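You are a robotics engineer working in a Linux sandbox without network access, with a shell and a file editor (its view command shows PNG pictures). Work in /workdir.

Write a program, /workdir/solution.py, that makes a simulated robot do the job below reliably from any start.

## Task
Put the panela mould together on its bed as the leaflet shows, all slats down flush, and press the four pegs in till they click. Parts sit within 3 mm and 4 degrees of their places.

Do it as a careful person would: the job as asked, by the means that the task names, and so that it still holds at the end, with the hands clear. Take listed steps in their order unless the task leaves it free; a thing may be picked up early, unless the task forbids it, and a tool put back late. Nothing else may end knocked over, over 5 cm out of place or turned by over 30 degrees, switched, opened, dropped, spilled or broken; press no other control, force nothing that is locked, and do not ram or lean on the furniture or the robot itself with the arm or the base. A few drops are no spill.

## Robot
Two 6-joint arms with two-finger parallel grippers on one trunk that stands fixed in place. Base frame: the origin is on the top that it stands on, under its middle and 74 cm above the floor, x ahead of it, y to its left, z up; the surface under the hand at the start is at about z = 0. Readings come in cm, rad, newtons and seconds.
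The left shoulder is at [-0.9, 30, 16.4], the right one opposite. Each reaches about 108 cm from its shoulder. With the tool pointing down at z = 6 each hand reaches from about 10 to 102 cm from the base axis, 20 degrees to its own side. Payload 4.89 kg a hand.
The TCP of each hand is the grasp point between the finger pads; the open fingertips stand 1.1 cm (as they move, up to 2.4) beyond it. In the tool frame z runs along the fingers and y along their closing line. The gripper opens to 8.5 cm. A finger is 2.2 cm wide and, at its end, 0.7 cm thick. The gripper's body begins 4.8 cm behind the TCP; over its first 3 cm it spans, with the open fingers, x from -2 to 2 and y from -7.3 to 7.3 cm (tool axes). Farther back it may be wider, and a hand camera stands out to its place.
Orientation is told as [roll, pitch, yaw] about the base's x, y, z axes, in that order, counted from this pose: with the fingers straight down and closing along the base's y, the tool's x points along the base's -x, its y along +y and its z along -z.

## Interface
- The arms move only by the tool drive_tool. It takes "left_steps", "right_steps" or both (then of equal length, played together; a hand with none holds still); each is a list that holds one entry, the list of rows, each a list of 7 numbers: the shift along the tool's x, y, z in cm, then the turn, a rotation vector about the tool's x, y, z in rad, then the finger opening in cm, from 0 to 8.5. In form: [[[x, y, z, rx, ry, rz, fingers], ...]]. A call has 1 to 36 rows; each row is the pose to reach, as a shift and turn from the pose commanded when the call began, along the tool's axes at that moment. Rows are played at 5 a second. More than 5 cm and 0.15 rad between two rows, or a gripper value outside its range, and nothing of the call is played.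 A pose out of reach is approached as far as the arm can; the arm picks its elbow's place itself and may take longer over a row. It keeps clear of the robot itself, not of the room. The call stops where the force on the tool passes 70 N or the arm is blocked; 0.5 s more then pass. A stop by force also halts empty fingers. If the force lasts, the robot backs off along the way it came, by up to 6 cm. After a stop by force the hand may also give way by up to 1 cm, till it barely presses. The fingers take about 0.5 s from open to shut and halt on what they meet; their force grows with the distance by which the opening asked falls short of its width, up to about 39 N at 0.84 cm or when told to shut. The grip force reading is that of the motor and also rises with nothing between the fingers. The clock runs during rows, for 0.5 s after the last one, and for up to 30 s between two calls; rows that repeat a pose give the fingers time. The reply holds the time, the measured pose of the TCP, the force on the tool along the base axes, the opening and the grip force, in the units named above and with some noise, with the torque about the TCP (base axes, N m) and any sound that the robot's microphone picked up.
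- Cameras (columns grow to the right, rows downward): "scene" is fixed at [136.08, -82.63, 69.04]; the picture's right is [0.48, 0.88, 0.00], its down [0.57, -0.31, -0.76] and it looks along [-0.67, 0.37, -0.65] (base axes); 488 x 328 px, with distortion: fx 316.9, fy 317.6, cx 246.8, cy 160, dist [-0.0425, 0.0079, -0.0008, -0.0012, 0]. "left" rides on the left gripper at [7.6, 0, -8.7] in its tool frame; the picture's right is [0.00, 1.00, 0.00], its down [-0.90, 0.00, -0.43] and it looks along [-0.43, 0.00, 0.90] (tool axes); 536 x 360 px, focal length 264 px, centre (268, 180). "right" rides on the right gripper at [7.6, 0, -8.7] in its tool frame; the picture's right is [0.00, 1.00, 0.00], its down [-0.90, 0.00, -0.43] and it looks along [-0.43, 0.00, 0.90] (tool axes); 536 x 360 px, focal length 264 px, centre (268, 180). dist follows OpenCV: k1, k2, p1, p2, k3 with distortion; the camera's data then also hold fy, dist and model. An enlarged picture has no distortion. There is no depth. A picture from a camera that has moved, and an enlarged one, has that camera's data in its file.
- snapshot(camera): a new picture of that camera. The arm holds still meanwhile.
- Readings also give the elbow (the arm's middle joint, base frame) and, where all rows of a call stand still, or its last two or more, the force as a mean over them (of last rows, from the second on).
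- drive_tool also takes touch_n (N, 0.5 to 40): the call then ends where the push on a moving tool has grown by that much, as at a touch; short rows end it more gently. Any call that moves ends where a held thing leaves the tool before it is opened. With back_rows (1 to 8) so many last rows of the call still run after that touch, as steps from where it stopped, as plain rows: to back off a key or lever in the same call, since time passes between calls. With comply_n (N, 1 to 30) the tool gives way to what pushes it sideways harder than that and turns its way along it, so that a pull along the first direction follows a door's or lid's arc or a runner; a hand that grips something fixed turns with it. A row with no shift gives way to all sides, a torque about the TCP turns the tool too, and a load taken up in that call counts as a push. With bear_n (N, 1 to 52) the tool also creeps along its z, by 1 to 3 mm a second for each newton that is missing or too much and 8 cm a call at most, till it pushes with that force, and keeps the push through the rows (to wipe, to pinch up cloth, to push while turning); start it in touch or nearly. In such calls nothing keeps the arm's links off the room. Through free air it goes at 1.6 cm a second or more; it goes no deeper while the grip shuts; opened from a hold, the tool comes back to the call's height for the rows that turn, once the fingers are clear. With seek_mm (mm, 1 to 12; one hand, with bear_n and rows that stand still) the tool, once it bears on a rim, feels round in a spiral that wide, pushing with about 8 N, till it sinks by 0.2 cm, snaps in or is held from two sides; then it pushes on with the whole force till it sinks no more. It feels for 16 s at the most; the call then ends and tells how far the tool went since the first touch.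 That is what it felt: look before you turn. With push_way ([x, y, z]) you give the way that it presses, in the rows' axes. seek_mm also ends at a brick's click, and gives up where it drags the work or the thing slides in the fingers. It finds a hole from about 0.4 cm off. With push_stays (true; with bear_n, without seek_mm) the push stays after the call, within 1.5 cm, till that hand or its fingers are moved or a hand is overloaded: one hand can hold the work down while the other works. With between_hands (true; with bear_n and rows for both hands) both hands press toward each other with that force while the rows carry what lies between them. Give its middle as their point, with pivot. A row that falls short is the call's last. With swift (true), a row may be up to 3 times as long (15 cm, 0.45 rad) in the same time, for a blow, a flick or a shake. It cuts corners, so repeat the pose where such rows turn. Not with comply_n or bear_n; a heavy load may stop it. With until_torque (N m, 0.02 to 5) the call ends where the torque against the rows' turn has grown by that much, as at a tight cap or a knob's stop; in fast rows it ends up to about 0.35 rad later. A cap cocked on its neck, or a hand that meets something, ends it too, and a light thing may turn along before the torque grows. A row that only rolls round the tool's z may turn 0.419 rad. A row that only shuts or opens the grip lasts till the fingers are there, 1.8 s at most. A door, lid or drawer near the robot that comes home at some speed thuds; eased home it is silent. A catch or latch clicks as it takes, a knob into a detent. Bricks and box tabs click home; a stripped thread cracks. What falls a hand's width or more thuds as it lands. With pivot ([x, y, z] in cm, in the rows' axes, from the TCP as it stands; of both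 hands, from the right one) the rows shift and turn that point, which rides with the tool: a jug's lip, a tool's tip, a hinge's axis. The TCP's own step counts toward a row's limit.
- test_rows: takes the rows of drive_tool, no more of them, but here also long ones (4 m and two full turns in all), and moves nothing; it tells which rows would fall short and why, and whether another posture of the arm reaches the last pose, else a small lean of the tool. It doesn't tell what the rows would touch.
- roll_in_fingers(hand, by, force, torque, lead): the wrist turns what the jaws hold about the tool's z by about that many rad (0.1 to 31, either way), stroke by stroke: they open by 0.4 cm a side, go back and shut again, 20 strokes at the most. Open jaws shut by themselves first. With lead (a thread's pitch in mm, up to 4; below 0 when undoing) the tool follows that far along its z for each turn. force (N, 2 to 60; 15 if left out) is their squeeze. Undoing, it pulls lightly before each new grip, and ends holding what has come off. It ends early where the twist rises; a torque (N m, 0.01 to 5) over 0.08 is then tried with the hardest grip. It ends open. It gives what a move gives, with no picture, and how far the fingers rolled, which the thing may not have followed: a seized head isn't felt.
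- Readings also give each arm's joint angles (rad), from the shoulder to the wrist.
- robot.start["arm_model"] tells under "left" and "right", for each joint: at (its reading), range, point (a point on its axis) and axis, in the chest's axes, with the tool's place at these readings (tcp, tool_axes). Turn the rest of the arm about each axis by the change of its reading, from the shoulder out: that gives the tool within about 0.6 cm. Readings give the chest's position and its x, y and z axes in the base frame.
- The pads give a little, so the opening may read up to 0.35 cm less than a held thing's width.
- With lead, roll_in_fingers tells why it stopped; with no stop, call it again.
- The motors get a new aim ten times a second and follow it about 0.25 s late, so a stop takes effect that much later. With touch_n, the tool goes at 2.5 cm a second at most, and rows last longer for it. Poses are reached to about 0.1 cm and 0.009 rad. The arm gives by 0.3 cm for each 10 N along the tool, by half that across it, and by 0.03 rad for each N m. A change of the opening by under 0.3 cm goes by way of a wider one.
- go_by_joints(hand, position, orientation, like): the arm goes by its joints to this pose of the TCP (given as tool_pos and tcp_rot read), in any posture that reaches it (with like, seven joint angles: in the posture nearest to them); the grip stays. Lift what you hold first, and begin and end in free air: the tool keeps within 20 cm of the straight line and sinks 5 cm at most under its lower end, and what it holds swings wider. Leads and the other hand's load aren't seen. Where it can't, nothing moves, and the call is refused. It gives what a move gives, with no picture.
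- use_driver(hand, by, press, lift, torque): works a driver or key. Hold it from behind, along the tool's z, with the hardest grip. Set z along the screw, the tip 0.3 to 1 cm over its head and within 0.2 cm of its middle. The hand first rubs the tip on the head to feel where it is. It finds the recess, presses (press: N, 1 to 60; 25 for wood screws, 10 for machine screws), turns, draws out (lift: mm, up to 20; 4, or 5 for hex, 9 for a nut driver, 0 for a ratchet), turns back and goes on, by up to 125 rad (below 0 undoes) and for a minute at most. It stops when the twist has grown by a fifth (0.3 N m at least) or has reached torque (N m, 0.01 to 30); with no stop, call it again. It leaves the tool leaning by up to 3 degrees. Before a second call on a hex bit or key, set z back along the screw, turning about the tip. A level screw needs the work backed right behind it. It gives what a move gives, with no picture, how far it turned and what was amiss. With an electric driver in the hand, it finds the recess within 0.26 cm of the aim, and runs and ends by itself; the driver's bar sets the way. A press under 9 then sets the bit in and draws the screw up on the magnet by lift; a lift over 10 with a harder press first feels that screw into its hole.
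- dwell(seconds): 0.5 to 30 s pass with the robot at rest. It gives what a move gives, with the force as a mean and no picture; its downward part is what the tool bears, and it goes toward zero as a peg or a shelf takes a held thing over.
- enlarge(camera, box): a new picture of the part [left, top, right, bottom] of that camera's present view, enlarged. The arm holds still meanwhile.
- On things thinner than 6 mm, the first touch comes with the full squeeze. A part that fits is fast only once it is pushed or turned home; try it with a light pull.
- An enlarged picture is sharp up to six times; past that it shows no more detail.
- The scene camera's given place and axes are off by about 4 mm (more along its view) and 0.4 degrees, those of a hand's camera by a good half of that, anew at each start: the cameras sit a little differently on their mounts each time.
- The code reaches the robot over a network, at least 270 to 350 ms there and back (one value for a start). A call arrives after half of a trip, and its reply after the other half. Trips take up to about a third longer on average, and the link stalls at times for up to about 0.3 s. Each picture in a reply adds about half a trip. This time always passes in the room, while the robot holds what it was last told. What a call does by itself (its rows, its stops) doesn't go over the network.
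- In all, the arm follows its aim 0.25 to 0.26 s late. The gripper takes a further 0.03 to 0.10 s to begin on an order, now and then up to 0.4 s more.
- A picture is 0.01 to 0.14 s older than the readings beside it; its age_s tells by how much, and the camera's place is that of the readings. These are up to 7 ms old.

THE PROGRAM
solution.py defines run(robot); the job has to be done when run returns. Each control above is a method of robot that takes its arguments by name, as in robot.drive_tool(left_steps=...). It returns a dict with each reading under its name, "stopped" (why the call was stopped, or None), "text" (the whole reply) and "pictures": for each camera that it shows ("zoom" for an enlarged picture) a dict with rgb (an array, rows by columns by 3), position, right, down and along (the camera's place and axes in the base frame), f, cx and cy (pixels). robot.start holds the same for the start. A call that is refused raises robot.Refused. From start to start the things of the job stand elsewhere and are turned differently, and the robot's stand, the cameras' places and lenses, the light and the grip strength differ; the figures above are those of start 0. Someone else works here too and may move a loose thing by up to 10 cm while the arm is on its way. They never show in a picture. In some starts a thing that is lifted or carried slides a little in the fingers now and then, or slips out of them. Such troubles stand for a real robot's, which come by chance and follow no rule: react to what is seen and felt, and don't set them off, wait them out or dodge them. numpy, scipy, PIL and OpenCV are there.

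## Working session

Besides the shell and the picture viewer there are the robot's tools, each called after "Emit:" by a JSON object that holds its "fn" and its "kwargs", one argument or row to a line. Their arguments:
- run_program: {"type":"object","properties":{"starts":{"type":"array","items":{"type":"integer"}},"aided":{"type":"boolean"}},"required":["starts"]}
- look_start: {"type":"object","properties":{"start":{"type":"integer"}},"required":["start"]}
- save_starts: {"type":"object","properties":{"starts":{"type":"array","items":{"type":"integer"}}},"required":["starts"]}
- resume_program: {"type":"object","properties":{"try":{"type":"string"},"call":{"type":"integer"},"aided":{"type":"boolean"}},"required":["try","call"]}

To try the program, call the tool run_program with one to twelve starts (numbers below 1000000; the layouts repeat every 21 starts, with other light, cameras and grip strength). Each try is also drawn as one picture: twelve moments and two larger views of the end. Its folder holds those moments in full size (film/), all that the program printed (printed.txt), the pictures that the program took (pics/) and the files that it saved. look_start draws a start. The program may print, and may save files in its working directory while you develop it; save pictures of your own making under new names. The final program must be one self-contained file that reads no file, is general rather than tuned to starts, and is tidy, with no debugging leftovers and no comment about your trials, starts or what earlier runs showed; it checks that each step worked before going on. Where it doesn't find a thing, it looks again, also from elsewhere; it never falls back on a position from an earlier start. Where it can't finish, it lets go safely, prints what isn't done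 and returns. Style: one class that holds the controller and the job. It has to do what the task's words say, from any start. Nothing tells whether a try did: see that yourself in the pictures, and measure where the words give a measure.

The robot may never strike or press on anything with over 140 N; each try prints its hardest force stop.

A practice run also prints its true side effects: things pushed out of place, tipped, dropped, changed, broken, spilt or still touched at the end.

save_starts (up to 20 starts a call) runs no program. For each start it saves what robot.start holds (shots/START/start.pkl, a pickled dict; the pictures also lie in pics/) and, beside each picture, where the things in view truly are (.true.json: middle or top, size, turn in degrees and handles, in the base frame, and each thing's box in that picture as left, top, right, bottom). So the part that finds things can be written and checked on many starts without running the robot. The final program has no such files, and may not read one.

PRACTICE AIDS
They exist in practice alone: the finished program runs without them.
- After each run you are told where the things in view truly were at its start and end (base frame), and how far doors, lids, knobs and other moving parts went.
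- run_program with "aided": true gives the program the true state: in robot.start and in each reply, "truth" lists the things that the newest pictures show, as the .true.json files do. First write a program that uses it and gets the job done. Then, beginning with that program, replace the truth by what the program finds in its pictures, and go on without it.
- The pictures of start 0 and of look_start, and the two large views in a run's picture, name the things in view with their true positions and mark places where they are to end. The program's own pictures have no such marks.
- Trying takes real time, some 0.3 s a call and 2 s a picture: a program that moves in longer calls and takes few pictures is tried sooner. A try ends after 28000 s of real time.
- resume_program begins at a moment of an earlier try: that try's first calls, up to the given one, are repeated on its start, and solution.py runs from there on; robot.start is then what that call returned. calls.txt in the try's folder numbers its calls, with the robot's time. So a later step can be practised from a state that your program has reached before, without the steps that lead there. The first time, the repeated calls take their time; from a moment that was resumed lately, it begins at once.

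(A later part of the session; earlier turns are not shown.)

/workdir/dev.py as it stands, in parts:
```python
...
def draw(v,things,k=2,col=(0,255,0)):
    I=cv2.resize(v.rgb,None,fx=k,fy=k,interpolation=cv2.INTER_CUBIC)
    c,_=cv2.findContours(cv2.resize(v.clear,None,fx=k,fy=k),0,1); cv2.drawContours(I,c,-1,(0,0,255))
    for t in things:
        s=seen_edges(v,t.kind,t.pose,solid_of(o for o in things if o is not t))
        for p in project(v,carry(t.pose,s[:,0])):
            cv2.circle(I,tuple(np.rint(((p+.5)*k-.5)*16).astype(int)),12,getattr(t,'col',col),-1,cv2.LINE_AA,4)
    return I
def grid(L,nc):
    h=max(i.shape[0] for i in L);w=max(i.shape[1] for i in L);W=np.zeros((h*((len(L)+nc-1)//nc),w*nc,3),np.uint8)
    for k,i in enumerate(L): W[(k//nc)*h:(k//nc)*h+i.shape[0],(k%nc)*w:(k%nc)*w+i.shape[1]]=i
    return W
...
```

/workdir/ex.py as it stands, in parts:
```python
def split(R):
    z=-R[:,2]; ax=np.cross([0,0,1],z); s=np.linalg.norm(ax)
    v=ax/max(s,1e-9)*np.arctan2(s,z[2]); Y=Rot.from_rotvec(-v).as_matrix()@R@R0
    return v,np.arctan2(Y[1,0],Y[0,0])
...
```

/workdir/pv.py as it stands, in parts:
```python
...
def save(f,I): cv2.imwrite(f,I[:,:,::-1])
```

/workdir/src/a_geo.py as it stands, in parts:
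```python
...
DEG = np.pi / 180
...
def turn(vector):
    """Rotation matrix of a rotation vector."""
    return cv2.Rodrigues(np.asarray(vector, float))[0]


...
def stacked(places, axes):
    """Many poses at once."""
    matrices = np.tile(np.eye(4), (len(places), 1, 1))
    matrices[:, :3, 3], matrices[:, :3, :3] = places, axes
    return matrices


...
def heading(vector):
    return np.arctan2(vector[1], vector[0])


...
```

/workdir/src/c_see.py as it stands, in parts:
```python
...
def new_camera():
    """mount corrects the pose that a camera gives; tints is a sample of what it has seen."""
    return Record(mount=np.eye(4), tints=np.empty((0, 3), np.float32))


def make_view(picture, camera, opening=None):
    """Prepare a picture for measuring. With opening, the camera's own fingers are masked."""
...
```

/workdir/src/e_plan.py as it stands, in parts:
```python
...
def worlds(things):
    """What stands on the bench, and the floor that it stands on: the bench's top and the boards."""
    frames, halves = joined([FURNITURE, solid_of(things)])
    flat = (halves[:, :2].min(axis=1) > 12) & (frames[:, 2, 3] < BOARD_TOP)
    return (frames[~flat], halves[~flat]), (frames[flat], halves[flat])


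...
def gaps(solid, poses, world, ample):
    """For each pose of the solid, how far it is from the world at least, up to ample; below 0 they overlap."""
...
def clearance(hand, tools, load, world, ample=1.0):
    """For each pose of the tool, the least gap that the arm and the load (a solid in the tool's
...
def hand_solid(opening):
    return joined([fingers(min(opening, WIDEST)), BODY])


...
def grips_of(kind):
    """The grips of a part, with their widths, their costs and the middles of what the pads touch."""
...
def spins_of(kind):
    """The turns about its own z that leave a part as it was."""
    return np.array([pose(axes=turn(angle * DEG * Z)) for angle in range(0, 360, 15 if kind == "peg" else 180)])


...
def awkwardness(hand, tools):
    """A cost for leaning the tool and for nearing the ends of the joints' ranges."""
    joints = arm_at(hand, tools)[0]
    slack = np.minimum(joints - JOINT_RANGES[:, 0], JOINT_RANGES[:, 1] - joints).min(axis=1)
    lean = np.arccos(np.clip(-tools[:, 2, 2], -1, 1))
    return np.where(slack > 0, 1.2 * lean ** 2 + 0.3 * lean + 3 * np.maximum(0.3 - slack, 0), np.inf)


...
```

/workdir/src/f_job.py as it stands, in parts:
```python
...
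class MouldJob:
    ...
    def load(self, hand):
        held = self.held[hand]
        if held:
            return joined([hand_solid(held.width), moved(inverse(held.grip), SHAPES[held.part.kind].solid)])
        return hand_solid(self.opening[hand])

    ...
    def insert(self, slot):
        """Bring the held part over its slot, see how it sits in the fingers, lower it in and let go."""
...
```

```bash
cd /workdir && cut -c1-260 runs/014_start2/log.txt | grep -v "no clear way" | head -40; echo; grep -n -B3 -A12 "REGRIP\|slipped" runs/014_start3/log.txt | cut -c1-240 | head -70
```

```text
[31|70|23]  take_in #1 12  end (36.76 -0.10 2.62|h-157.5 t10.2)0.83 end (45.07 -16.47 2.80|h41.5 t0.3)0.76 cros(40.95 -13.18 2.78|h41.2 t0.4)0.75 cros(58.27 -17.35 2.76|h-131.8 t0.2)0.72 [0, 2, 2, 0]
[31|70|49]  take_in #2 12  long(89.36 -62.53 2.77|h-135.0 t0.6)0.70 long(91.76 -70.31 2.75|h30.0 t0.4)0.65 long(97.27 -46.25 1.75|h137.0 t0.3)0.64 peg(76.17 -64.68 2.07|h129.4 t83.3)0.69 peg(77.35 -28.42 5.94|h1.0 t0.1)0.67 peg(86.56 -55.70 2.06|h74.9 t83.8)0.
[38|106|52] survey leaf(42.31 -48.81 0.00|h121.3 t0.0)0.44 bed(62.74 -40.06 0.00|h132.9 t0.0)0.71 rack(86.61 -59.77 -0.00|h45.0 t0.0)0.67 boar(42.70 -13.83 -0.00|h41.6 t0.0)0.64 ('left', array([ 0.02,  0.02, -0.26, -0.31, -0.08,  0.08])) ('right', array([-0.06
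[38|106|52] FILL long slat (58.20 -44.28 4.90|h132.9 t0.0)
[46|131|65]  take_in #3 4  long(97.31 -46.23 1.75|h137.0 t0.2)0.62 peg(86.58 -55.70 2.03|h56.7 t83.2)0.54 peg(79.69 -63.69 10.06|h-74.8 t113.7)0.42 peg(76.29 -64.13 2.35|h79.9 t83.8)0.37 [3, 2, 2, 4]
[49|147|65]  grasp right (96.85 -45.81 3.96|h137.0 t165.1) w1.2 o3.2 cost0.8 gap1.00 tilt0 grip (-0.62 0.00 2.22|h180.0 t165.0)
[52|153|65]  grasped right w 1.17 err [ 0.01  0.05 -0.  ] [0.2, 0.4, 0.6]
[57|159|68]   in hand #4 ['l', 'r', 's'] score 0.56 slid [ 0.04 -0.05 -0.07] [ 0.42 -0.02 -0.  ]
[60|169|68]  let_go right (58.15 -44.28 5.00|h-46.9 t0.4)
[65|172|70]  look_into #5 True ['l', 'r', 's'] score 0.56 misfit 0.10 [ 0.05 -0.05  0.01] [ 1.55  0.09 -0.01]
[65|172|70] FILL long slat (62.74 -40.06 4.90|h132.9 t0.0)
[73|191|80]  take_in #6 4  long(89.43 -62.53 2.70|h-134.9 t0.7)0.60 long(91.86 -70.36 2.69|h30.3 t0.4)0.57 peg(86.64 -55.70 1.99|h60.8 t83.7)0.60 peg(76.20 -64.66 2.08|h105.0 t83.6)0.61 peg(79.01 -49.25 5.02|h-141.6 t72.9)0.51 [2, 2, 2, 4]
[73|191|82] RECOVER
[73|191|82] FILL long slat (62.74 -40.06 4.90|h132.9 t0.0)
[81|212|87]  take_in #7 4  long(89.42 -62.54 2.70|h-135.0 t0.8)0.60 long(91.86 -70.40 2.68|h30.4 t0.2)0.56 peg(86.65 -55.74 1.96|h49.6 t83.8)0.60 peg(76.21 -64.73 2.07|h52.8 t83.4)0.53 [2, 2, 2, 4]
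[83|220|89]  grasp right (93.12 -58.00 4.76|h38.0 t149.1) w1.2 o4.2 cost3.1 gap0.74 tilt28 grip (-5.82 0.00 2.22|h180.0 t165.0)
[86|226|89]  grasped right w 1.21 err [-0.04  0.1  -0.02] [0.7, 0.0, -0.2]
[91|233|92]   in hand #8 ['l', 'r', 's'] score 0.55 slid [ 0.12 -0.11 -0.26] [ 0.05 -0.36  0.22]
[94|243|92]  let_go right (62.67 -40.04 4.95|h-47.2 t0.3)
[99|246|94]  look_into #9 True ['l', 'r', 's'] score 0.60 misfit 0.06 [0.05 0.02 0.02] [ 0.54  0.04 -0.01]
[99|246|94] FILL long slat (67.28 -35.84 4.90|h132.9 t0.0)
[107|263|103]  take_in #10 4  long(91.83 -70.32 2.71|h30.1 t0.6)0.55 peg(76.18 -64.62 2.05|h103.7 t84.1)0.65 peg(86.42 -55.68 2.23|h103.0 t82.9)0.49 [1, 2, 2, 4]
[107|263|105]   !! pick the fingers can't get at a long slat
[107|263|105] RECOVER
[107|263|105] FILL long slat (67.28 -35.84 4.90|h132.9 t0.0)
[115|282|113]  take_in #11 4  long(91.82 -70.31 2.73|h30.1 t0.4)0.55 peg(76.17 -64.67 2.00|h154.6 t84.2)0.64 peg(86.40 -55.65 2.25|h102.2 t83.3)0.49 [1, 2, 2, 4]
[115|282|115]   !! pick the fingers can't get at a long slat
[115|282|115] RECOVER
[115|282|115] FILL long slat (67.28 -35.84 4.90|h132.9 t0.0)
[123|301|124]  take_in #12 4  long(91.82 -70.28 2.75|h30.0 t0.4)0.55 peg(76.19 -64.60 2.07|h-175.9 t84.1)0.66 peg(76.52 -62.93 4.63|h85.1 t120.9)0.49 [1, 2, 2, 4]
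[123|301|125]   !! pick the fingers can't get at a long slat
[123|301|125] RECOVER
[123|301|125] FILL long slat (67.28 -35.84 4.90|h132.9 t0.0)
[131|321|128]  take_in #13 4  long(91.82 -70.29 2.73|h30.1 t0.5)0.56 [1, 2, 2, 4]
[131|321|129]   !! pick the fingers can't get at a long slat
[131|321|129] RECOVER
[131|321|129] FILL long slat (67.28 -35.84 4.90|h132.9 t0.0)
[139|334|132]  take_in #14 4  long(91.82 -70.31 2.73|h30.0 t0.5)0.56 [1, 2, 2, 4]
[139|334|134]   !! pick the fingers can't get at a long slat
[139|334|134] RECOVER

38-[156|358|111]  take_in #16 4  cros(49.89 -28.10 1.09|h27.8 t109.2)0.75 end (40.97 -22.35 2.73|h43.5 t0.1)0.81 [0, 1, 2, 4]
39-[159|371|111]  grasp right (51.69 -27.63 2.97|h27.8 t167.8) w3.6 o4.8 cost9.5 gap0.52 tilt7 grip (-1.81 -1.92 0.00|h180.0 t90.0)
40-[162|378|111]  grasped right w 3.66 err [-0.   -0.13  0.02] [-0.2, -0.2, 0.9]
41:[163|380|111] REGRIP
42-[168|388|113]   in hand #17 ['l', 'r', 's'] score 0.61 slid [ 0.03  0.13 -0.06] [0.12 0.2  0.1 ]
43-[172|394|115]   in hand #18 ['l', 'r', 's'] score 0.62 slid [0.01 0.04 0.01] [ 0.19  0.11 -0.  ]
44-[172|394|115]  grasp left (47.28 -9.92 16.01|h119.8 t89.7) w1.2 o4.2 cost12.5 gap0.00 tilt0 grip (7.90 0.00 0.00|h180.0 t90.0)
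45-[175|404|115]  grasped left w 1.19 err [-0.07  0.05  0.01] [-0.6, 1.6, 0.3]
46-[175|404|115]  let_go right (40.42 -13.83 16.07|h29.8 t90.0)
47-[181|411|117]   in hand #19 ['l', 'r', 's'] score 0.71 slid [-0.14  0.01 -0.09] [ 0.03 -0.16  0.11]
48-[185|416|118]   in hand #20 ['l', 'r', 's'] score 0.69 slid [ 0.01 -0.    0.01] [0.02 0.05 0.04]
49-[186|421|119]  grasp right (43.06 -12.53 17.68|h-150.0 t179.7) w1.2 o3.7 cost0.4 gap1.00 tilt0 grip (2.84 0.00 1.80|h180.0 t180.0)
50-[189|426|119]  grasped right w 1.2 err [-0.06 -0.01  0.04] [0.2, -1.6, -0.5]
51-[189|426|119]  let_go left (40.58 -13.93 15.87|h29.9 t0.2)
52-[197|441|121]   in hand #21 ['l', 'r', 's'] score 0.81 slid [0.03 0.02 0.02] [ 0.29 -0.07 -0.02]
53-[200|450|121]    stop  row 6 (right hand): the force on the tool changed by as much as was asked; the commanded pose now l [] (67.38 -39.16 6.76|h138.1 t179.6) [1.1, -0.3, -0.4] 1.2
--
66-[241|534|137]  grasp right (24.81 -1.78 4.90|h-7.1 t175.6) w2.2 o4.2 cost1.5 gap1.00 tilt0 grip (2.82 0.00 2.68|h180.0 t180.0)
67-[244|540|137]  grasped right w 2.17 err [ 0.07  0.05 -0.07] [-0.7, -0.3, 0.5]
68-[246|546|137]    stop  row 20 (right hand): the held thing left the tool; the commanded pose is now the measured one [] (59.61 -24.13 13.29|h-42.0 t179.7) [0.0, 0.3, 0.5] 0.0
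69:[246|546|137]   !! go a end beam slipped out of the right hand
70-[246|546|137] RECOVER
71-[246|546|137] LOOK_FOR_LOST
72-[256|571|160]  take_in #27 4 anyhow end (49.24 -17.93 2.71|h138.8 t0.1)0.74 peg(85.26 -34.39 6.01|h-166.3 t0.1)0.65 [0, 0, 1, 4]
73-[256|571|160] FILL end beam (70.24 -31.62 4.90|h-42.0 t0.0)
74-[264|611|164]  take_in #28 4  end (49.27 -17.92 2.73|h138.8 t0.2)0.78 [0, 0, 1, 4]
75-[266|616|164]  grasp right (51.40 -19.77 5.41|h138.8 t179.8) w2.2 o4.2 cost1.5 gap1.00 tilt0 grip (2.82 0.00 2.68|h180.0 t180.0)
76-[269|622|164]  grasped right w 2.19 err [ 0.   -0.01 -0.03] [-0.2, 0.9, 0.0]
77-[274|627|167]   in hand #29 ['l', 'r', 's'] score 0.87 slid [-0.04  0.05 -0.05] [ 0.2   0.12 -0.13]
78-[277|637|167]  let_go right (70.23 -31.53 4.87|h-41.7 t0.0)
79-[282|640|169]  look_into #30 True ['l', 'r', 's'] score 0.89 misfit 0.16 [-0.07  0.06 -0.03] [-0.06 -0.04  0.43]
80-[282|640|169] FILL peg (62.28 -54.06 7.70|h-132.0 t0.0)
81-[290|662|174]  take_in #31 4  peg(85.17 -34.39 5.93|h-161.1 t0.4)0.74 [0, 0, 0, 4]
```

```bash
cd /workdir && cut -c1-330 runs/014_start4/log.txt | grep -v "no clear way" | sed -n '1,62p'
```

```text
[31|66|20]  take_in #1 12  end (33.23 -10.91 2.84|h46.8 t0.2)0.75 end (42.87 -20.36 2.83|h48.5 t0.2)0.68 cros(28.49 -5.43 0.68|h-133.8 t88.9)0.67 cros(43.79 -12.06 2.85|h-143.6 t0.2)0.60 [0, 2, 2, 0]
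[31|66|46]  take_in #2 12  long(75.57 -72.29 1.80|h-46.0 t0.2)0.54 long(84.87 -56.94 2.82|h43.7 t1.0)0.54 long(93.45 -64.63 2.82|h49.9 t0.9)0.51 peg(65.84 -19.44 6.06|h-159.8 t0.3)0.65 peg(93.15 -73.78 5.98|h128.0 t0.9)0.62 peg(91.29 -58.64 2.11|h15.6 t83.2)0.60 peg(67.88 -59.78 1.97|h-109.9 t82.2)0.46 [3, 2, 2, 4]
[38|102|49] survey leaf(55.35 -58.99 -0.00|h138.8 t0.0)0.52 bed(60.68 -39.47 0.00|h-43.8 t0.0)0.55 rack(85.98 -58.09 -0.00|h43.7 t0.0)0.62 boar(39.42 -16.70 0.00|h-133.3 t0.0)0.57 ('left', array([-0.15,  0.23, -0.01, -0.2 , -0.15, -0.01])) ('right', array([-0.23, -0.04,  0.13,  0.11, -0.03,  0.23])) ('scene', array([ 0.04, -0.02
[38|102|49] FILL long slat (56.39 -43.95 4.90|h-43.8 t0.0)
[46|127|55]  take_in #3 4  long(84.88 -56.94 2.81|h43.6 t0.7)0.64 long(93.49 -64.67 2.73|h50.2 t0.6)0.61 peg(91.33 -58.73 1.95|h-15.2 t83.5)0.63 [3, 2, 2, 4]
[49|138|56]  grasp right (84.86 -56.92 4.61|h43.6 t179.3) w1.2 o3.2 cost0.1 gap0.87 tilt0 grip (0.00 0.00 1.80|h180.0 t180.0)
[52|144|56]  grasped right w 1.19 err [ 0.05 -0.05 -0.03] [-0.3, 0.3, 0.6]
[57|150|59]   in hand #4 ['l', 'r', 's'] score 0.72 slid [0.03 0.04 0.01] [ 0.25 -0.01  0.05]
[60|160|59]  let_go right (56.28 -43.99 4.88|h-43.8 t0.2)
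[65|163|61]  look_into #5 True ['l', 'r', 's'] score 0.72 misfit 0.10 [-0.05 -0.07 -0.05] [ 0.08 -0.03 -0.01]
[65|163|61] FILL long slat (60.68 -39.47 4.90|h-43.8 t0.0)
[73|183|64]  take_in #6 4  long(93.49 -64.65 2.81|h49.9 t1.4)0.55 peg(93.15 -73.82 6.00|h120.9 t0.6)0.61 peg(91.28 -58.66 2.13|h-36.0 t83.6)0.58 [2, 2, 2, 4]
[76|195|65]  grasp right (93.39 -64.69 4.53|h50.3 t165.0) w1.2 o3.2 cost0.4 gap1.00 tilt0 grip (0.10 0.00 1.72|h180.0 t165.0)
[79|201|65]  grasped right w 1.19 err [0.06 0.01 0.01] [0.6, -0.1, 0.5]
[84|208|68]   in hand #7 ['l', 'r', 's'] score 0.70 slid [ 0.03 -0.01  0.05] [0.09 0.04 0.27]
[87|217|68]  let_go right (60.63 -39.43 4.84|h-43.8 t0.2)
[92|221|70]  look_into #8 True ['l', 'r', 's'] score 0.69 misfit 0.08 [-0.06  0.02 -0.04] [ 0.24 -0.02  0.03]
[92|221|70] FILL long slat (64.96 -35.00 4.90|h-43.8 t0.0)
[101|246|74]  take_in #9 4  long(75.58 -72.32 1.80|h-45.9 t0.5)0.60 peg(93.18 -73.83 6.05|h110.0 t0.2)0.62 peg(91.35 -58.67 2.09|h4.4 t83.0)0.58 [1, 2, 2, 4]
[104|255|74]  grasp right (75.83 -72.07 4.05|h134.1 t165.5) w1.2 o3.2 cost1.2 gap0.73 tilt-14 grip (0.00 0.00 2.30|h180.0 t180.0)
[107|262|74]  grasped right w 1.2 err [-0.02 -0.07  0.06] [-1.5, 0.3, 1.7]
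[109|266|74]    stop  row 9 (right hand): the held thing left the tool; the commanded pose is now the measured one [] (67.06 -55.29 12.70|h136.1 t179.6) [-0.1, -0.1, -0.5] 0.01
[109|266|74]   !! go a long slat slipped out of the right hand
[109|266|74] RECOVER
[109|266|74] LOOK_FOR_LOST
[118|285|109]  take_in #10 4 anyhow long(69.22 -68.88 1.78|h136.0 t0.5)0.55 peg(91.34 -58.69 2.05|h1.7 t83.4)0.57 peg(67.88 -59.76 1.95|h-123.2 t84.0)0.51 [1, 2, 2, 4]
[118|285|109] FILL long slat (64.96 -35.00 4.90|h-43.8 t0.0)
[126|331|112]  take_in #11 4  long(69.21 -68.84 1.82|h136.0 t0.5)0.58 [1, 2, 2, 4]
[128|338|113]  grasp right (74.34 -73.41 3.50|h132.1 t159.3) w1.2 o4.2 cost1.8 gap0.96 tilt-14 grip (6.86 0.00 1.72|h180.0 t165.0)
[131|344|113]  grasped right w 1.17 err [ 0.01  0.04 -0.01] [0.1, 0.3, 0.5]
[136|349|116]   in hand #12 ['l', 'r', 's'] score 0.70 slid [0.02 0.06 0.  ] [ 0.15 -0.01  0.22]
[139|358|116]  let_go right (64.93 -34.97 4.96|h-44.0 t0.2)
[144|361|118]  look_into #13 True ['l', 'r', 's'] score 0.71 misfit 0.10 [-0.05 -0.05 -0.05] [ 0.13 -0.02 -0.05]
[144|361|118] FILL cross slat (63.21 -41.89 4.90|h46.2 t0.0)
[152|384|124]  take_in #14 4  cros(43.79 -12.05 2.85|h-143.6 t0.1)0.77 end (33.18 -10.90 2.83|h46.8 t0.2)0.81 end (42.86 -20.36 2.83|h48.5 t0.0)0.78 [0, 2, 2, 4]
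[155|393|124]  grasp right (41.50 -13.74 4.64|h-143.6 t179.9) w1.2 o3.2 cost0.4 gap1.00 tilt0 grip (-2.84 0.00 1.80|h180.0 t180.0)
[158|399|124]  grasped right w 1.2 err [ 0.08 -0.08  0.13] [0.5, 0.1, -0.7]
[163|405|127]   in hand #15 ['l', 'r', 's'] score 0.74 slid [-0.   -0.07  0.04] [0.08 0.05 0.23]
[166|414|127]  let_go right (63.23 -41.89 4.90|h46.3 t0.3)
[171|417|128]  look_into #16 True ['l', 'r', 's'] score 0.81 misfit 0.09 [ 0.02 -0.06 -0.04] [ 0.44  0.02 -0.08]
[171|417|128] FILL cross slat (58.15 -37.05 4.90|h46.2 t0.0)
[180|443|131]  take_in #17 4  cros(28.49 -5.46 0.62|h-133.8 t90.3)0.78 end (33.20 -10.94 2.84|h46.9 t0.3)0.77 [0, 1, 2, 4]
[182|450|132]  grasp right (27.06 -6.60 2.73|h-133.8 t172.7) w3.6 o6.6 cost10.5 gap0.44 tilt-7 grip (-1.81 -2.12 0.00|h180.0 t90.0)
[187|461|132]   !! grasp the right hand did not get hold of a cross slat
[187|461|132] RECOVER
[187|461|132] FILL cross slat (58.15 -37.05 4.90|h46.2 t0.0)
[196|483|143]  take_in #18 4  end (33.62 -11.29 2.84|h46.9 t0.3)0.75 [0, 0, 2, 4]
[196|483|169]  take_in #19 4 anyhow  [0, 0, 2, 4]
[196|483|169]   !! inspect a cross slat is not where it was
[196|483|169] RECOVER
[196|483|169] LOOK_FOR_LOST
[205|530|193]  take_in #20 4 anyhow end (33.61 -11.27 2.84|h46.9 t0.2)0.71 end (43.22 -20.76 2.83|h48.4 t0.5)0.65 [0, 0, 2, 4]
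[205|530|193] FILL cross slat (58.15 -37.05 4.90|h46.2 t0.0)
[205|530|193] SEARCH
[230|612|199]  take_in #21 9  cros(29.50 -6.21 0.63|h-133.4 t91.8)0.69 [0, 1, 2, 4]
[241|643|203]  take_in #22 4  cros(29.49 -6.25 0.61|h-133.4 t89.5)0.81 end (33.61 -11.29 2.83|h46.8 t0.3)0.77 [0, 1, 2, 4]
[241|643|203]   !! pick the fingers can't get at a cross slat
[241|643|203] RECOVER
[241|643|203] FILL cross slat (58.15 -37.05 4.90|h46.2 t0.0)
[251|670|207]  take_in #23 4  cros(29.49 -6.24 0.62|h-133.4 t89.6)0.80 end (33.61 -11.28 2.84|h46.9 t0.3)0.77 [0, 1, 2, 4]
[251|670|208]   !! pick the fingers can't get at a cross slat
[251|670|208] RECOVER
```

```bash
cd /workdir && cat t11.py | head -40; cat pv.py | head -40; ls runs/014_start4/pics | sed -n '150,200p' | tr '\n' ' '; sed -n 181,188p runs/014_start4/calls.txt; grep -n "peg" runs/014_start3/log.txt | tail -32 | head -8 | cut -c1-250
```

```text
from dev import *
import pickle
G=pickle.load(open('gt.pkl','rb'))
def layout(s):
    T=[Record(kind=k,pose=(t if abs(t[2,2])>.9999 else p).copy(),score=1) for k,p,t in G[s][1]]
    for t in T:
        if t.kind=='peg' and t.pose[2,2]<0 and s in(0,9,12): t.pose=t.pose@pose((0,0,-5),turn(np.pi*X))
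    return T
def slots_of(bed):
    L=[('long slat',pose((0,y,4.9))) for y in LONG_AT]+[(k,pose((x,0,4.9),turn(np.pi/2*Z))) for k,xs in(('cross slat',CROSS_AT),('end beam',BEAM_AT)) for x in xs]
    return [Record(kind=k,pose=bed.pose@p,release=0,hover=4.8) for k,p in L]+[Record(kind='peg',pose=bed.pose@pose((x,y,7.7)),release=2.5,hover=6.3) for x,y in product(BEAM_AT,HOLE_AT)]
if __name__=='__main__':
  t0=time.time();print({k:len(grips_of(k).costs) for k in PARTS},time.time()-t0)
  for s in map(int,sys.argv[1:]):
    T=layout(s); bed=[t for t in T if t.kind=='bed'][0]; loose=[t for t in T if t.kind in PARTS]; out=[]; t0=time.time()
    for slot in slots_of(bed):
        P=[]
        later=seat_costs(slot.kind,slot,joined(worlds(T)))
        for part in [t for t in loose if t.kind==slot.kind]:
            world,floor=worlds([t for t in T if t is not part])
            p=best_pick(part,np.minimum(later,7),world,floor,[])
            P.append((p.cost if p else 99,part,p,p and later[p.g]<7))
        c,part,p,direct=min(P,key=lambda x:x[0])
        if p is None: out.append('%s NONE'%slot.kind[:4])
        elif c>(1.7 if slot.kind!='peg' else 1) or not direct: out.append('%s%s c%.1f w%.1f gap%.2f lean%.0f tilt%.0f s%.1f'%(slot.kind[:4],'' if direct else '*',c,p.width,p.gap,np.arccos(-p.tool[2,2])/DEG,p.tilt/DEG,grips_of(slot.kind).middles[p.g,0]))
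        loose=[t for t in loose if t is not part]; part.pose=slot.pose
    print(s,'[%.0fs]'%(time.time()-t0),' | '.join(out),flush=True)
import numpy as np, json, cv2, glob
def load(f):
    p=json.load(open(f[:-4]+'.json')); p={k:(np.array(v) if isinstance(v,list) else v) for k,v in p.items()}
    p['rgb']=cv2.imread(f)[:,:,::-1].copy(); return p
def proj(p,X):
    d=np.asarray(X)-p['position']; z=d@p['along']; x=d@p['right']/z; y=d@p['down']/z
    if 'dist' in p:
        k1,k2,p1,p2,k3=p['dist']; r=x*x+y*y; s=1+k1*r+k2*r*r+k3*r**3
        x,y=x*s+2*p1*x*y+p2*(r+2*x*x),y*s+p1*(r+2*y*y)+2*p2*x*y
    return np.stack([p['f']*x+p['cx'],p.get('fy',p['f'])*y+p['cy']],-1)
def ray(p,u,v):
    d=p['along']+(u-p['cx'])/p['f']*p['right']+(v-p['cy'])/p['f']*p['down']; return d/np.linalg.norm(d)
def hit(p,u,v,z):
    d=ray(p,u,v); return p['position']+d*(z-p['position'][2])/d[2]
def tri(L):
    A=np.zeros((3,3));b=np.zeros(3)
    for p,u,v in L:
        d=ray(p,u,v);M=np.eye(3)-np.outer(d,d);A+=M;b+=M@p['position']
    return np.linalg.solve(A,b)
def ortho(p,o,U,V,ur,vr,s=40,grid=True):
    us=np.arange(ur[0],ur[1],1/s);vs=np.arange(vr[0],vr[1],1/s)
    X=np.array(o)+us[None,:,None]*np.array(U)+vs[:,None,None]*np.array(V)
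    m=(proj(p,X)-.5).astype(np.float32); I=cv2.remap(p['rgb'],m[...,0],m[...,1],cv2.INTER_CUBIC)
    if grid:
        for k in range(int(np.ceil(ur[0])),int(ur[1])+1):
            x=int(round((k-ur[0])*s)); I[::4,min(x,I.shape[1]-1)]=(0,255,255); cv2.putText(I,str(k),(x+2,12),0,.4,(255,255,255))
        for k in range(int(np.ceil(vr[0])),int(vr[1])+1):
            y=int(round((k-vr[0])*s)); I[min(y,I.shape[0]-1),::4]=(0,255,255); cv2.putText(I,str(k),(2,y+12),0,.4,(255,255,255))
    return I
def save(f,I): cv2.imwrite(f,I[:,:,::-1])
203_zoom.png 207_zoom.json 207_zoom.png 209_zoom.json 209_zoom.png 212_zoom.json 212_zoom.png 213_zoom.json 213_zoom.png 216_zoom.json 216_zoom.png 224_zoom.json 224_zoom.png 226_zoom.json 226_zoom.png 230_zoom.json 230_zoom.png 231_zoom.json 231_zoom.png 235_zoom.json 235_zoom.png 238_zoom.json 238_zoom.png 240_zoom.json 240_zoom.png 241_zoom.json 241_zoom.png 245_zoom.json 245_zoom.png 248_zoom.json 248_zoom.png 251_zoom.json 251_zoom.png 254_zoom.json 254_zoom.png 258_zoom.json 258_zoom.png 261_zoom.json 261_zoom.png 264_zoom.json 264_zoom.png 266_zoom.json 266_zoom.png 268_zoom.json 268_zoom.png 273_zoom.json 273_zoom.png 276_zoom.json 276_zoom.png 279_zoom.json 279_zoom.png 181 450.3 s drive_tool
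182 450.7 s enlarge
183 452.7 s drive_tool
184 454.8 s drive_tool
185 456.7 s drive_tool
186 459.7 s drive_tool
187 461.2 s drive_tool
188 463.4 s drive_tool
126:[419|920|210] FILL peg (63.48 -25.53 7.70|h-132.0 t0.0)
127:[428|943|213]  take_in #44 4  peg(85.56 -55.38 2.02|h-156.1 t83.4)0.70 [0, 0, 0, 1]
128:[428|943|214]   !! pick the fingers can't get at a peg
130:[428|943|214] FILL peg (63.48 -25.53 7.70|h-132.0 t0.0)
131:[437|965|217]  take_in #45 4  peg(85.55 -55.40 2.00|h-131.7 t83.4)0.70 [0, 0, 0, 1]
132:[437|965|218]   !! pick the fingers can't get at a peg
134:[437|965|218] FILL peg (63.48 -25.53 7.70|h-132.0 t0.0)
135:[446|985|221]  take_in #46 4  peg(85.54 -55.41 2.00|h-144.3 t83.2)0.65 [0, 0, 0, 1]
```

```bash
cd /workdir && cat > rp.py <<'E'
"""replay helpers: dumps(run), state(run,k), views(run,d)"""
from dev import *
import pickle
exec(compile(open('/workdir/src/f_job.py').read(),'f_job','exec'))
def dumps(run):
    f=open(f'/workdir/runs/{run}/dump.pkl','rb');L=[None]
    while True:
        try: L.append(pickle.load(f))
        except EOFError: return L
def things_of(d,key='things'): return [Record(**t) for t in d[key]]
def views(run,d,D=None):
    D=D or dumps(run); T=[x['tints'] for x in D[1:] if x['tints']][-1]; cams={}
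    for n in T: cams[n]=new_camera(); cams[n].tints=np.tile(T[n],(8,1))
    V=[]
    for v in d['views']:
        w=make_view(load(glob.glob(f"/workdir/runs/{run}/pics/{v['n']:03d}_*.png")[0]),cams[v['name']],v['opening']); w.pose=v['pose']; w.blocked=v['blocked']; w.name=v['name']; V.append(w)
    return V
def P(T): return '(%.2f %.2f %.2f|h%.1f t%.1f)' % (*T[:3, 3], heading(T[:3, 0]) / DEG, np.arccos(np.clip(T[2, 2], -1, 1)) / DEG)
def show(run,ks,out,k=1,nc=4):
    D=dumps(run);L=[]
    for i in ks:
        T=things_of(D[i]); L+=[draw(v,T,k) for v in views(run,D[i],D)]
    save(out,grid(L,nc))
if __name__=='__main__': show(sys.argv[1],map(int,sys.argv[2:]),'v/a.png')
E
python - <<'E'
import sys; sys.path.insert(0,'/workdir')
from rp import *
L=[]
for run,k in (('014_start4',17),('014_start3',44),('014_start2',10)):
    D=dumps(run);T=things_of(D[k]); L+=[draw(v,T,1) for v in views(run,D[k],D)[:3]]
save('v/a.png',grid(L,3))
E
```

```text
Traceback (most recent call last):
  File "<stdin>", line 5, in <module>
  File "/workdir/rp.py", line 16, in views
    w=make_view(load(glob.glob(f"/workdir/runs/{run}/pics/{v['n']:03d}_*.png")[0]),cams[v['name']],v['opening']); w.pose=v['pose']; w.blocked=v['blocked']; w.name=v['name']; V.append(w)
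                     ~~~~~~~~~~~~~~~~~~~~~~~~~~~~~~~~~~~~~~~~~~~~~~~~~~~~~~~~~^^^
IndexError: list index out of range
```

View /workdir/v/a.png

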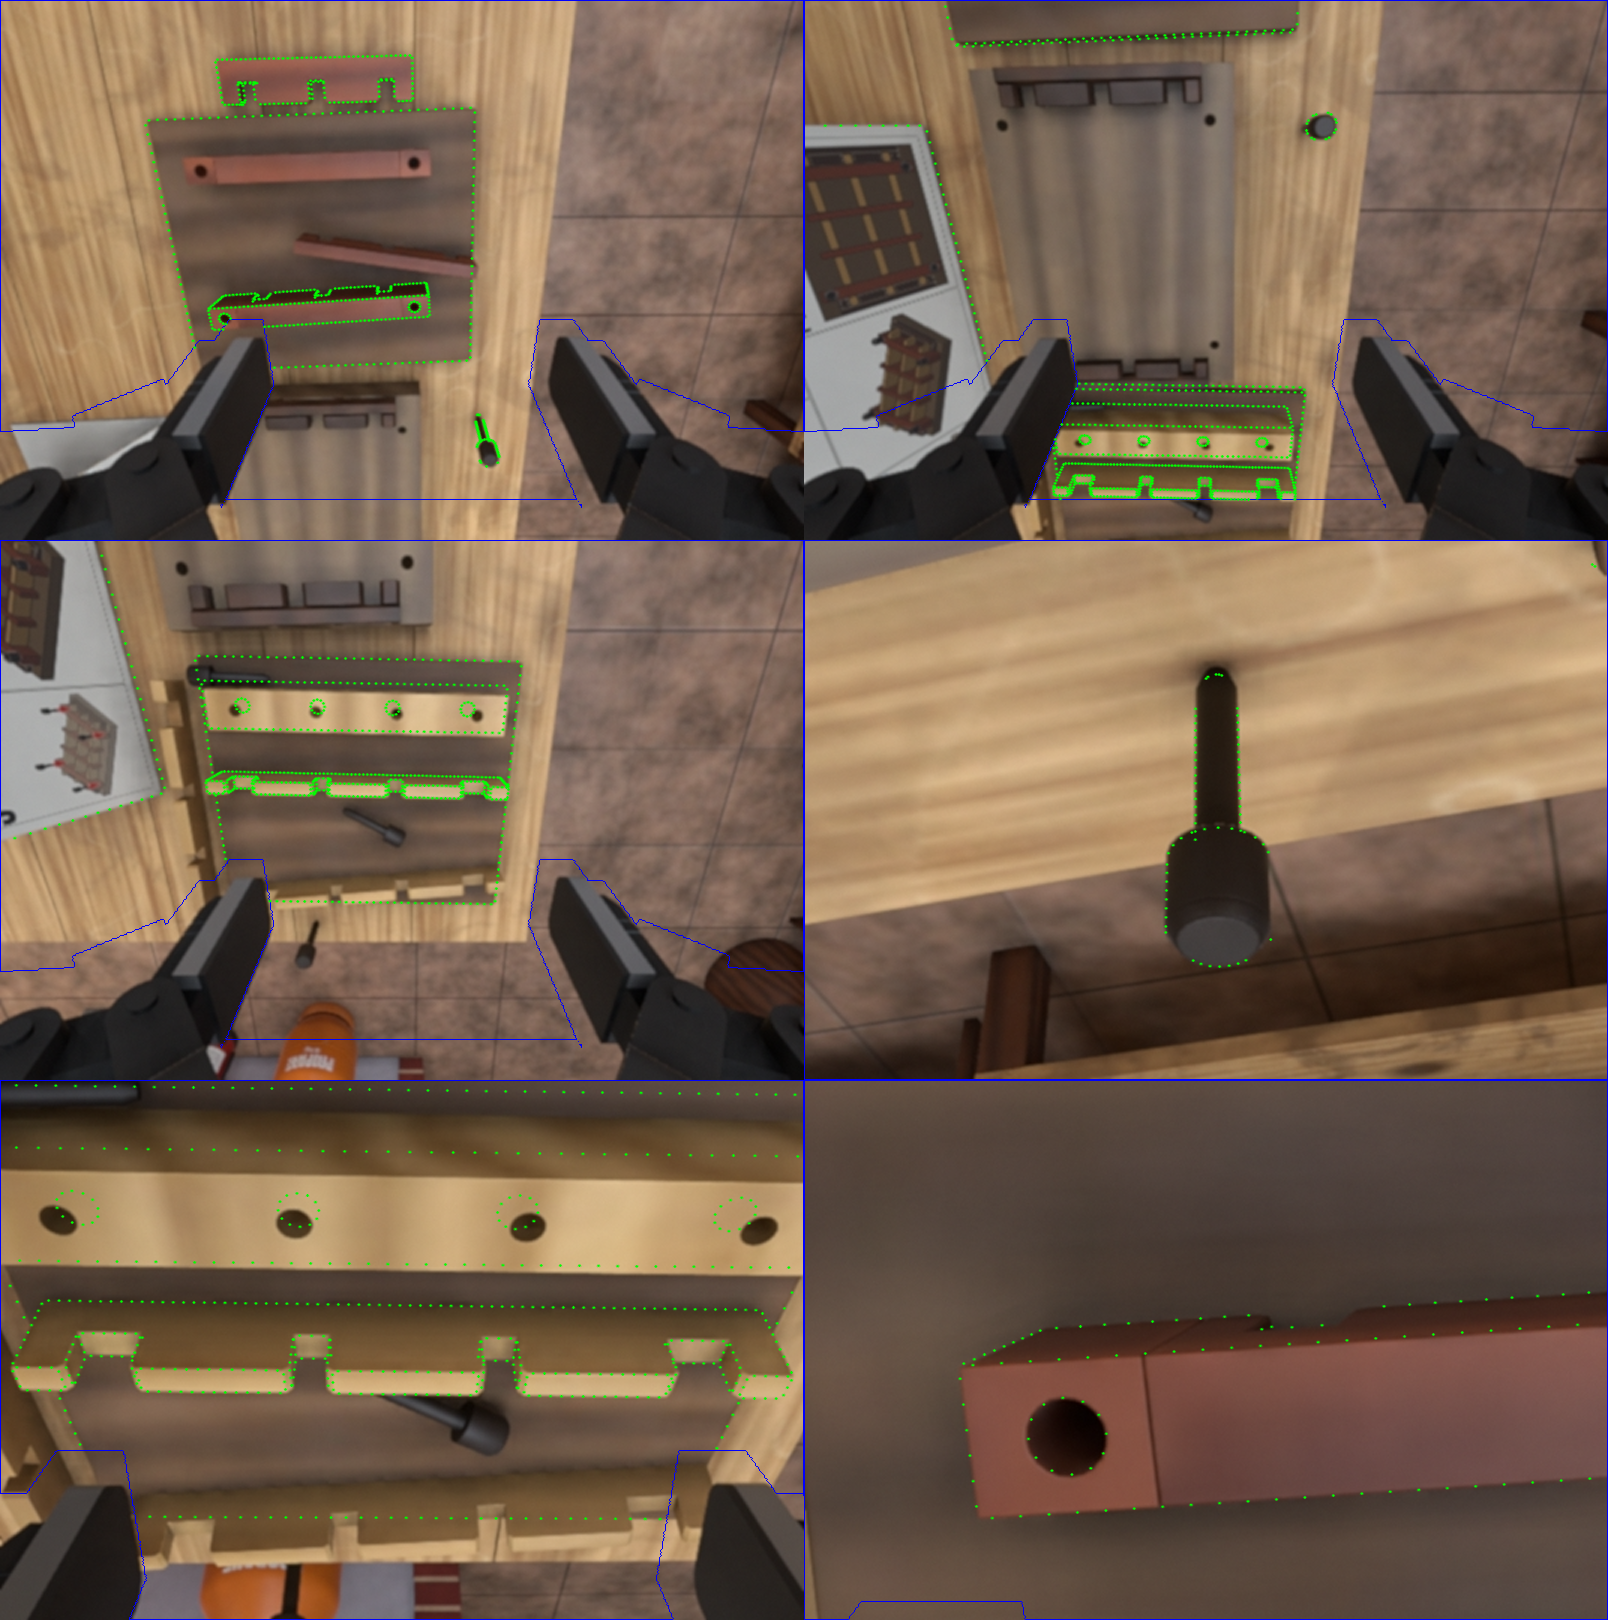

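```bash
cd /workdir && ls runs/014_start4/pics | grep png | tr '\n' ' ' | sed 's/_zoom.png//g'; echo; grep -c enlarge runs/014_start4/calls.txt; ls runs/014_start3/pics | grep png | tr '\n' ' ' | sed 's/_zoom.png//g'; grep -c enlarge runs/014_start3/calls.txt; python -c "
from rp import *
D=dumps('014_start4'); print([v['n'] for v in D[17]['views']]);D=dumps('014_start3'); print([v['n'] for v in D[44]['views']])"
```

```text
000_left.png 000_right.png 000_scene.png 005_scene.png 009 011 014 016 019 021 024 026 029 033 036 041 044 045 046 047 048 049 053 056 058 059 063 070 072 073 080 081 082 086 089 091 092 096 103 104 105 112 113 114 118 120 124 125 129 138 140 143 144 149 151 153 154 157 163 164 165 172 173 174 177 180 182 183 186 193 194 195 201 202 203 207 209 212 213 216 224 226 230 231 235 238 240 241 245 248 251 254 258 261 264 266 268 273 276 279 280 284 287 290 291 294 297 301 302 305 308 311 312 316 319 322 323 326 329 333 334 337 340 343 344 347 351 354 355 358 361 364 365 369 372 375 376 379 382 386 387 390 393 396 397 
141
000_left.png 000_right.png 000_scene.png 005_scene.png 009 011 014 016 019 021 024 026 029 033 036 040 043 044 045 046 047 048 052 055 057 058 061 068 069 070 077 078 079 083 086 088 089 091 099 100 101 108 109 110 113 116 118 119 123 129 130 131 138 139 140 144 146 149 150 152 160 161 162 164 165 166 173 174 175 178 181 183 184 187 195 196 197 200 201 202 209 210 211 214 215 216 227 228 229 235 236 237 241 243 245 246 248 255 256 257 263 264 265 268 271 273 274 276 285 288 291 292 296 298 300 301 303 310 311 312 318 319 320 323 325 328 329 331 337 338 339 345 346 347 358 360 362 363 365 372 373 374 380 381 382 393 395 398 399 402 408 409 410 417 418 419 429 431 434 435 439 442 444 445 448 450 453 454 457 461 463 464 467 470 472 473 476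 478 482 483 486 489 491 492 495 497 500 501 505 508 510 511 514 516 519 520 523 526 528 529 533 535 538 539 542 545 547 548 551 554 557 558 208
[174, 176, 179, 180]
[422, 425, 427, 428]
```

```bash
cd /workdir && python - <<'E'
s=open('rp.py').read()
s=s.replace('''load(glob.glob(f"/workdir/runs/{run}/pics/{v['n']:03d}_*.png")[0])''','''load(picfile(run,v['n'],v['name']))''')
s=s.replace("def things_of","""def picfile(run,n,name):
    if n==0: return f'/workdir/runs/{run}/pics/000_{name}.png'
    C=[int(l.split()[0]) for l in open(f'/workdir/runs/{run}/calls.txt') if 'enlarge' in l or 'snapshot' in l]
    F=sorted((f for f in glob.glob(f'/workdir/runs/{run}/pics/*.png') if not os.path.basename(f).startswith('000')),key=lambda f:int(os.path.basename(f).split('_')[0]))
    return F[C.index(n)+len(F)-len(C)]
def things_of""")
open('rp.py','w').write(s)
E
python - <<'E'
import sys; sys.path.insert(0,'/workdir')
from rp import *
L=[]
for run,k in (('014_start4',17),('014_start3',44),('014_start2',10)):
    D=dumps(run);T=things_of(D[k]); L+=[draw(v,T,1) for v in views(run,D[k],D)[:3]]
save('v/a.png',grid(L,3))
E
```

```text
(no output)
```

View /workdir/v/a.png

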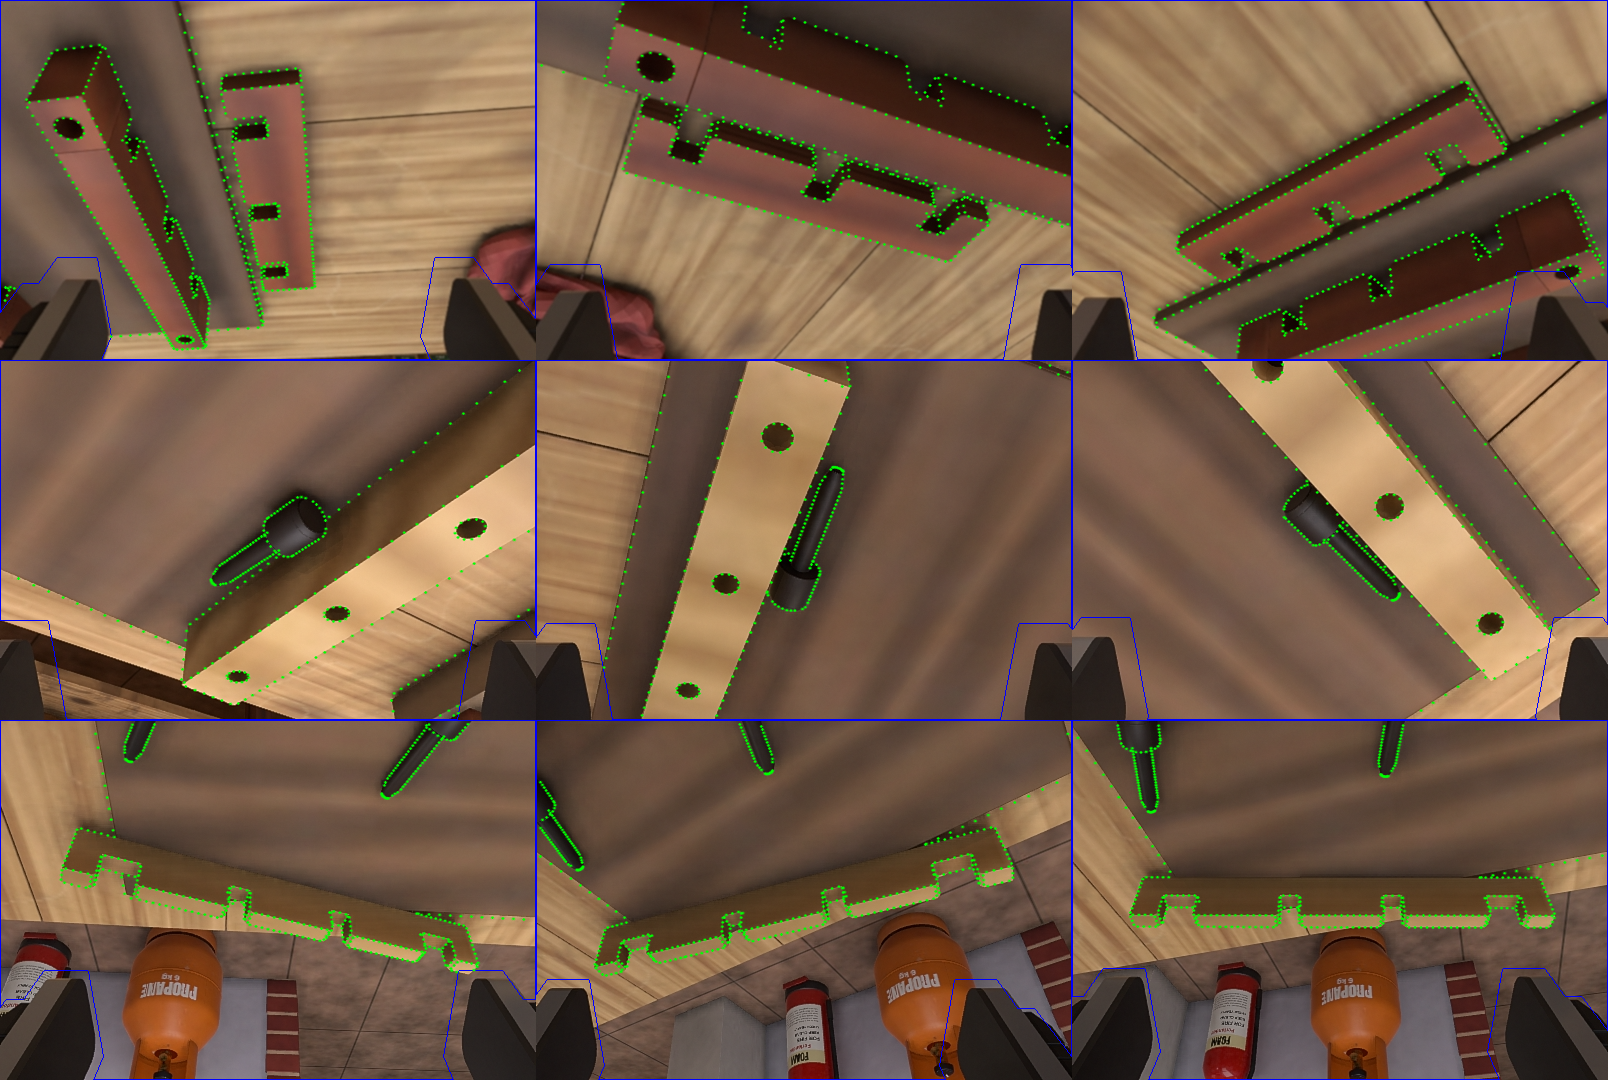

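```bash
cd /workdir && cat > q1.py <<'E'
from rp import *
def diag(run,k,kind,i=0):
    D=dumps(run);T=things_of(D[k]); part=[t for t in T if t.kind==kind and getattr(t,'fresh',0)][i]; print(run,P(part.pose))
    world,floor=worlds([t for t in T if t is not part]); G=grips_of(kind); S=spins_of(kind)
    tilts = np.array([0] if kind == "peg" else [0, -7, 7, -14, 14, -21, 21, -28, 28]) * DEG
    g, s, t = np.array(list(product(range(len(G.costs)), range(len(S)), range(len(tilts))))).T
    askew = stacked(G.middles[g], np.array([turn(tilt * X) for tilt in tilts])[t]) @ stacked(-G.middles[g], np.eye(3))
    tools = part.pose @ S[s] @ askew @ G.poses[g]
    ok=np.isfinite(awkwardness('right',tools))&(tools[:,2,2]<-.35)&(np.abs(tilts[t])*G.widths[g]<=.6)
    for w in np.unique(G.widths):
        I=np.flatnonzero(ok&(G.widths[g]==w))
        if not len(I): print(w,'none reachable'); continue
        nl=worlds([t for t in T if t is not part and t.kind!='leaflet'])[0]
        a=gaps(hand_solid(w),tools[I],floor,1.); b=gaps(hand_solid(w+.7),tools[I],world,1.); c=clearance('right',tools[I],hand_solid(w+.7),world)
        m=np.minimum(a,b); j=np.argsort(-np.minimum(m,c))[:3]
        print(w,len(I),'hand ok',(m>.14).sum(),'best hand',m.max().round(2),'arm best among hand-ok',c[m>.14].max(initial=-9).round(2),[(P(tools[I[x]]),a[x].round(2),b[x].round(2),c[x].round(2)) for x in j][:2])
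    return part,T
diag('014_start3',44,'peg'); diag('014_start2',10,'long slat'); diag('014_start4',17,'cross slat')
E
python q1.py
```

```text
014_start3 (85.56 -55.38 2.02|h-156.1 t83.4)
0.96 403 hand ok 0 best hand -0.49 arm best among hand-ok -9.0 [('(87.85 -54.73 3.37|h-155.7 t141.9)', np.float64(-0.49), np.float64(-0.41), np.float64(-0.41)), ('(87.85 -54.73 3.37|h24.3 t141.9)', np.float64(-0.49), np.float64(-0.41), np.float64(-0.41))]
2.0 4086 hand ok 0 best hand -0.51 arm best among hand-ok -9.0 [('(85.38 -57.24 3.39|h-161.6 t130.1)', np.float64(-0.65), np.float64(-0.52), np.float64(-0.52)), ('(85.38 -57.24 3.39|h18.4 t130.1)', np.float64(-0.65), np.float64(-0.52), np.float64(-0.52))]
7.0 190 hand ok 0 best hand 0.07 arm best among hand-ok -9.0 [('(87.54 -53.62 3.19|h-49.7 t173.1)', np.float64(0.07), np.float64(0.25), np.float64(0.25)), ('(87.54 -53.62 3.19|h130.3 t173.1)', np.float64(0.07), np.float64(0.25), np.float64(0.25))]
014_start2 (91.83 -70.32 2.71|h30.1 t0.6)
1.2 10824 hand ok 7843 best hand 1.0 arm best among hand-ok -1.2 [('(90.64 -70.15 5.14|h22.8 t148.0)', np.float64(1.0), np.float64(1.0), np.float64(-1.2)), ('(90.64 -70.15 5.14|h-157.2 t148.0)', np.float64(1.0), np.float64(1.0), np.float64(-1.2))]
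1.825 1338 hand ok 1259 best hand 1.0 arm best among hand-ok -0.13 [('(102.04 -61.84 4.69|h120.1 t125.4)', np.float64(1.0), np.float64(1.0), np.float64(-0.13)), ('(102.04 -61.84 4.69|h-59.9 t125.4)', np.float64(1.0), np.float64(1.0), np.float64(-0.13))]
3.6 none reachable
014_start4 (28.49 -5.46 0.62|h-133.8 t90.3)
1.2 2898 hand ok 0 best hand -1.33 arm best among hand-ok -9.0 [('(25.90 -4.62 1.33|h32.8 t116.7)', np.float64(-1.65), np.float64(1.0), np.float64(-1.64)), ('(25.90 -4.62 1.33|h-147.2 t116.7)', np.float64(-1.65), np.float64(1.0), np.float64(-1.64))]
3.6 1487 hand ok 8 best hand 0.16 arm best among hand-ok 1.0 [('(25.99 -7.72 2.73|h-133.8 t172.7)', np.float64(0.16), np.float64(1.0), np.float64(1.0)), ('(25.63 -8.09 2.73|h-133.8 t172.7)', np.float64(0.16), np.float64(1.0), np.float64(1.0))]
```

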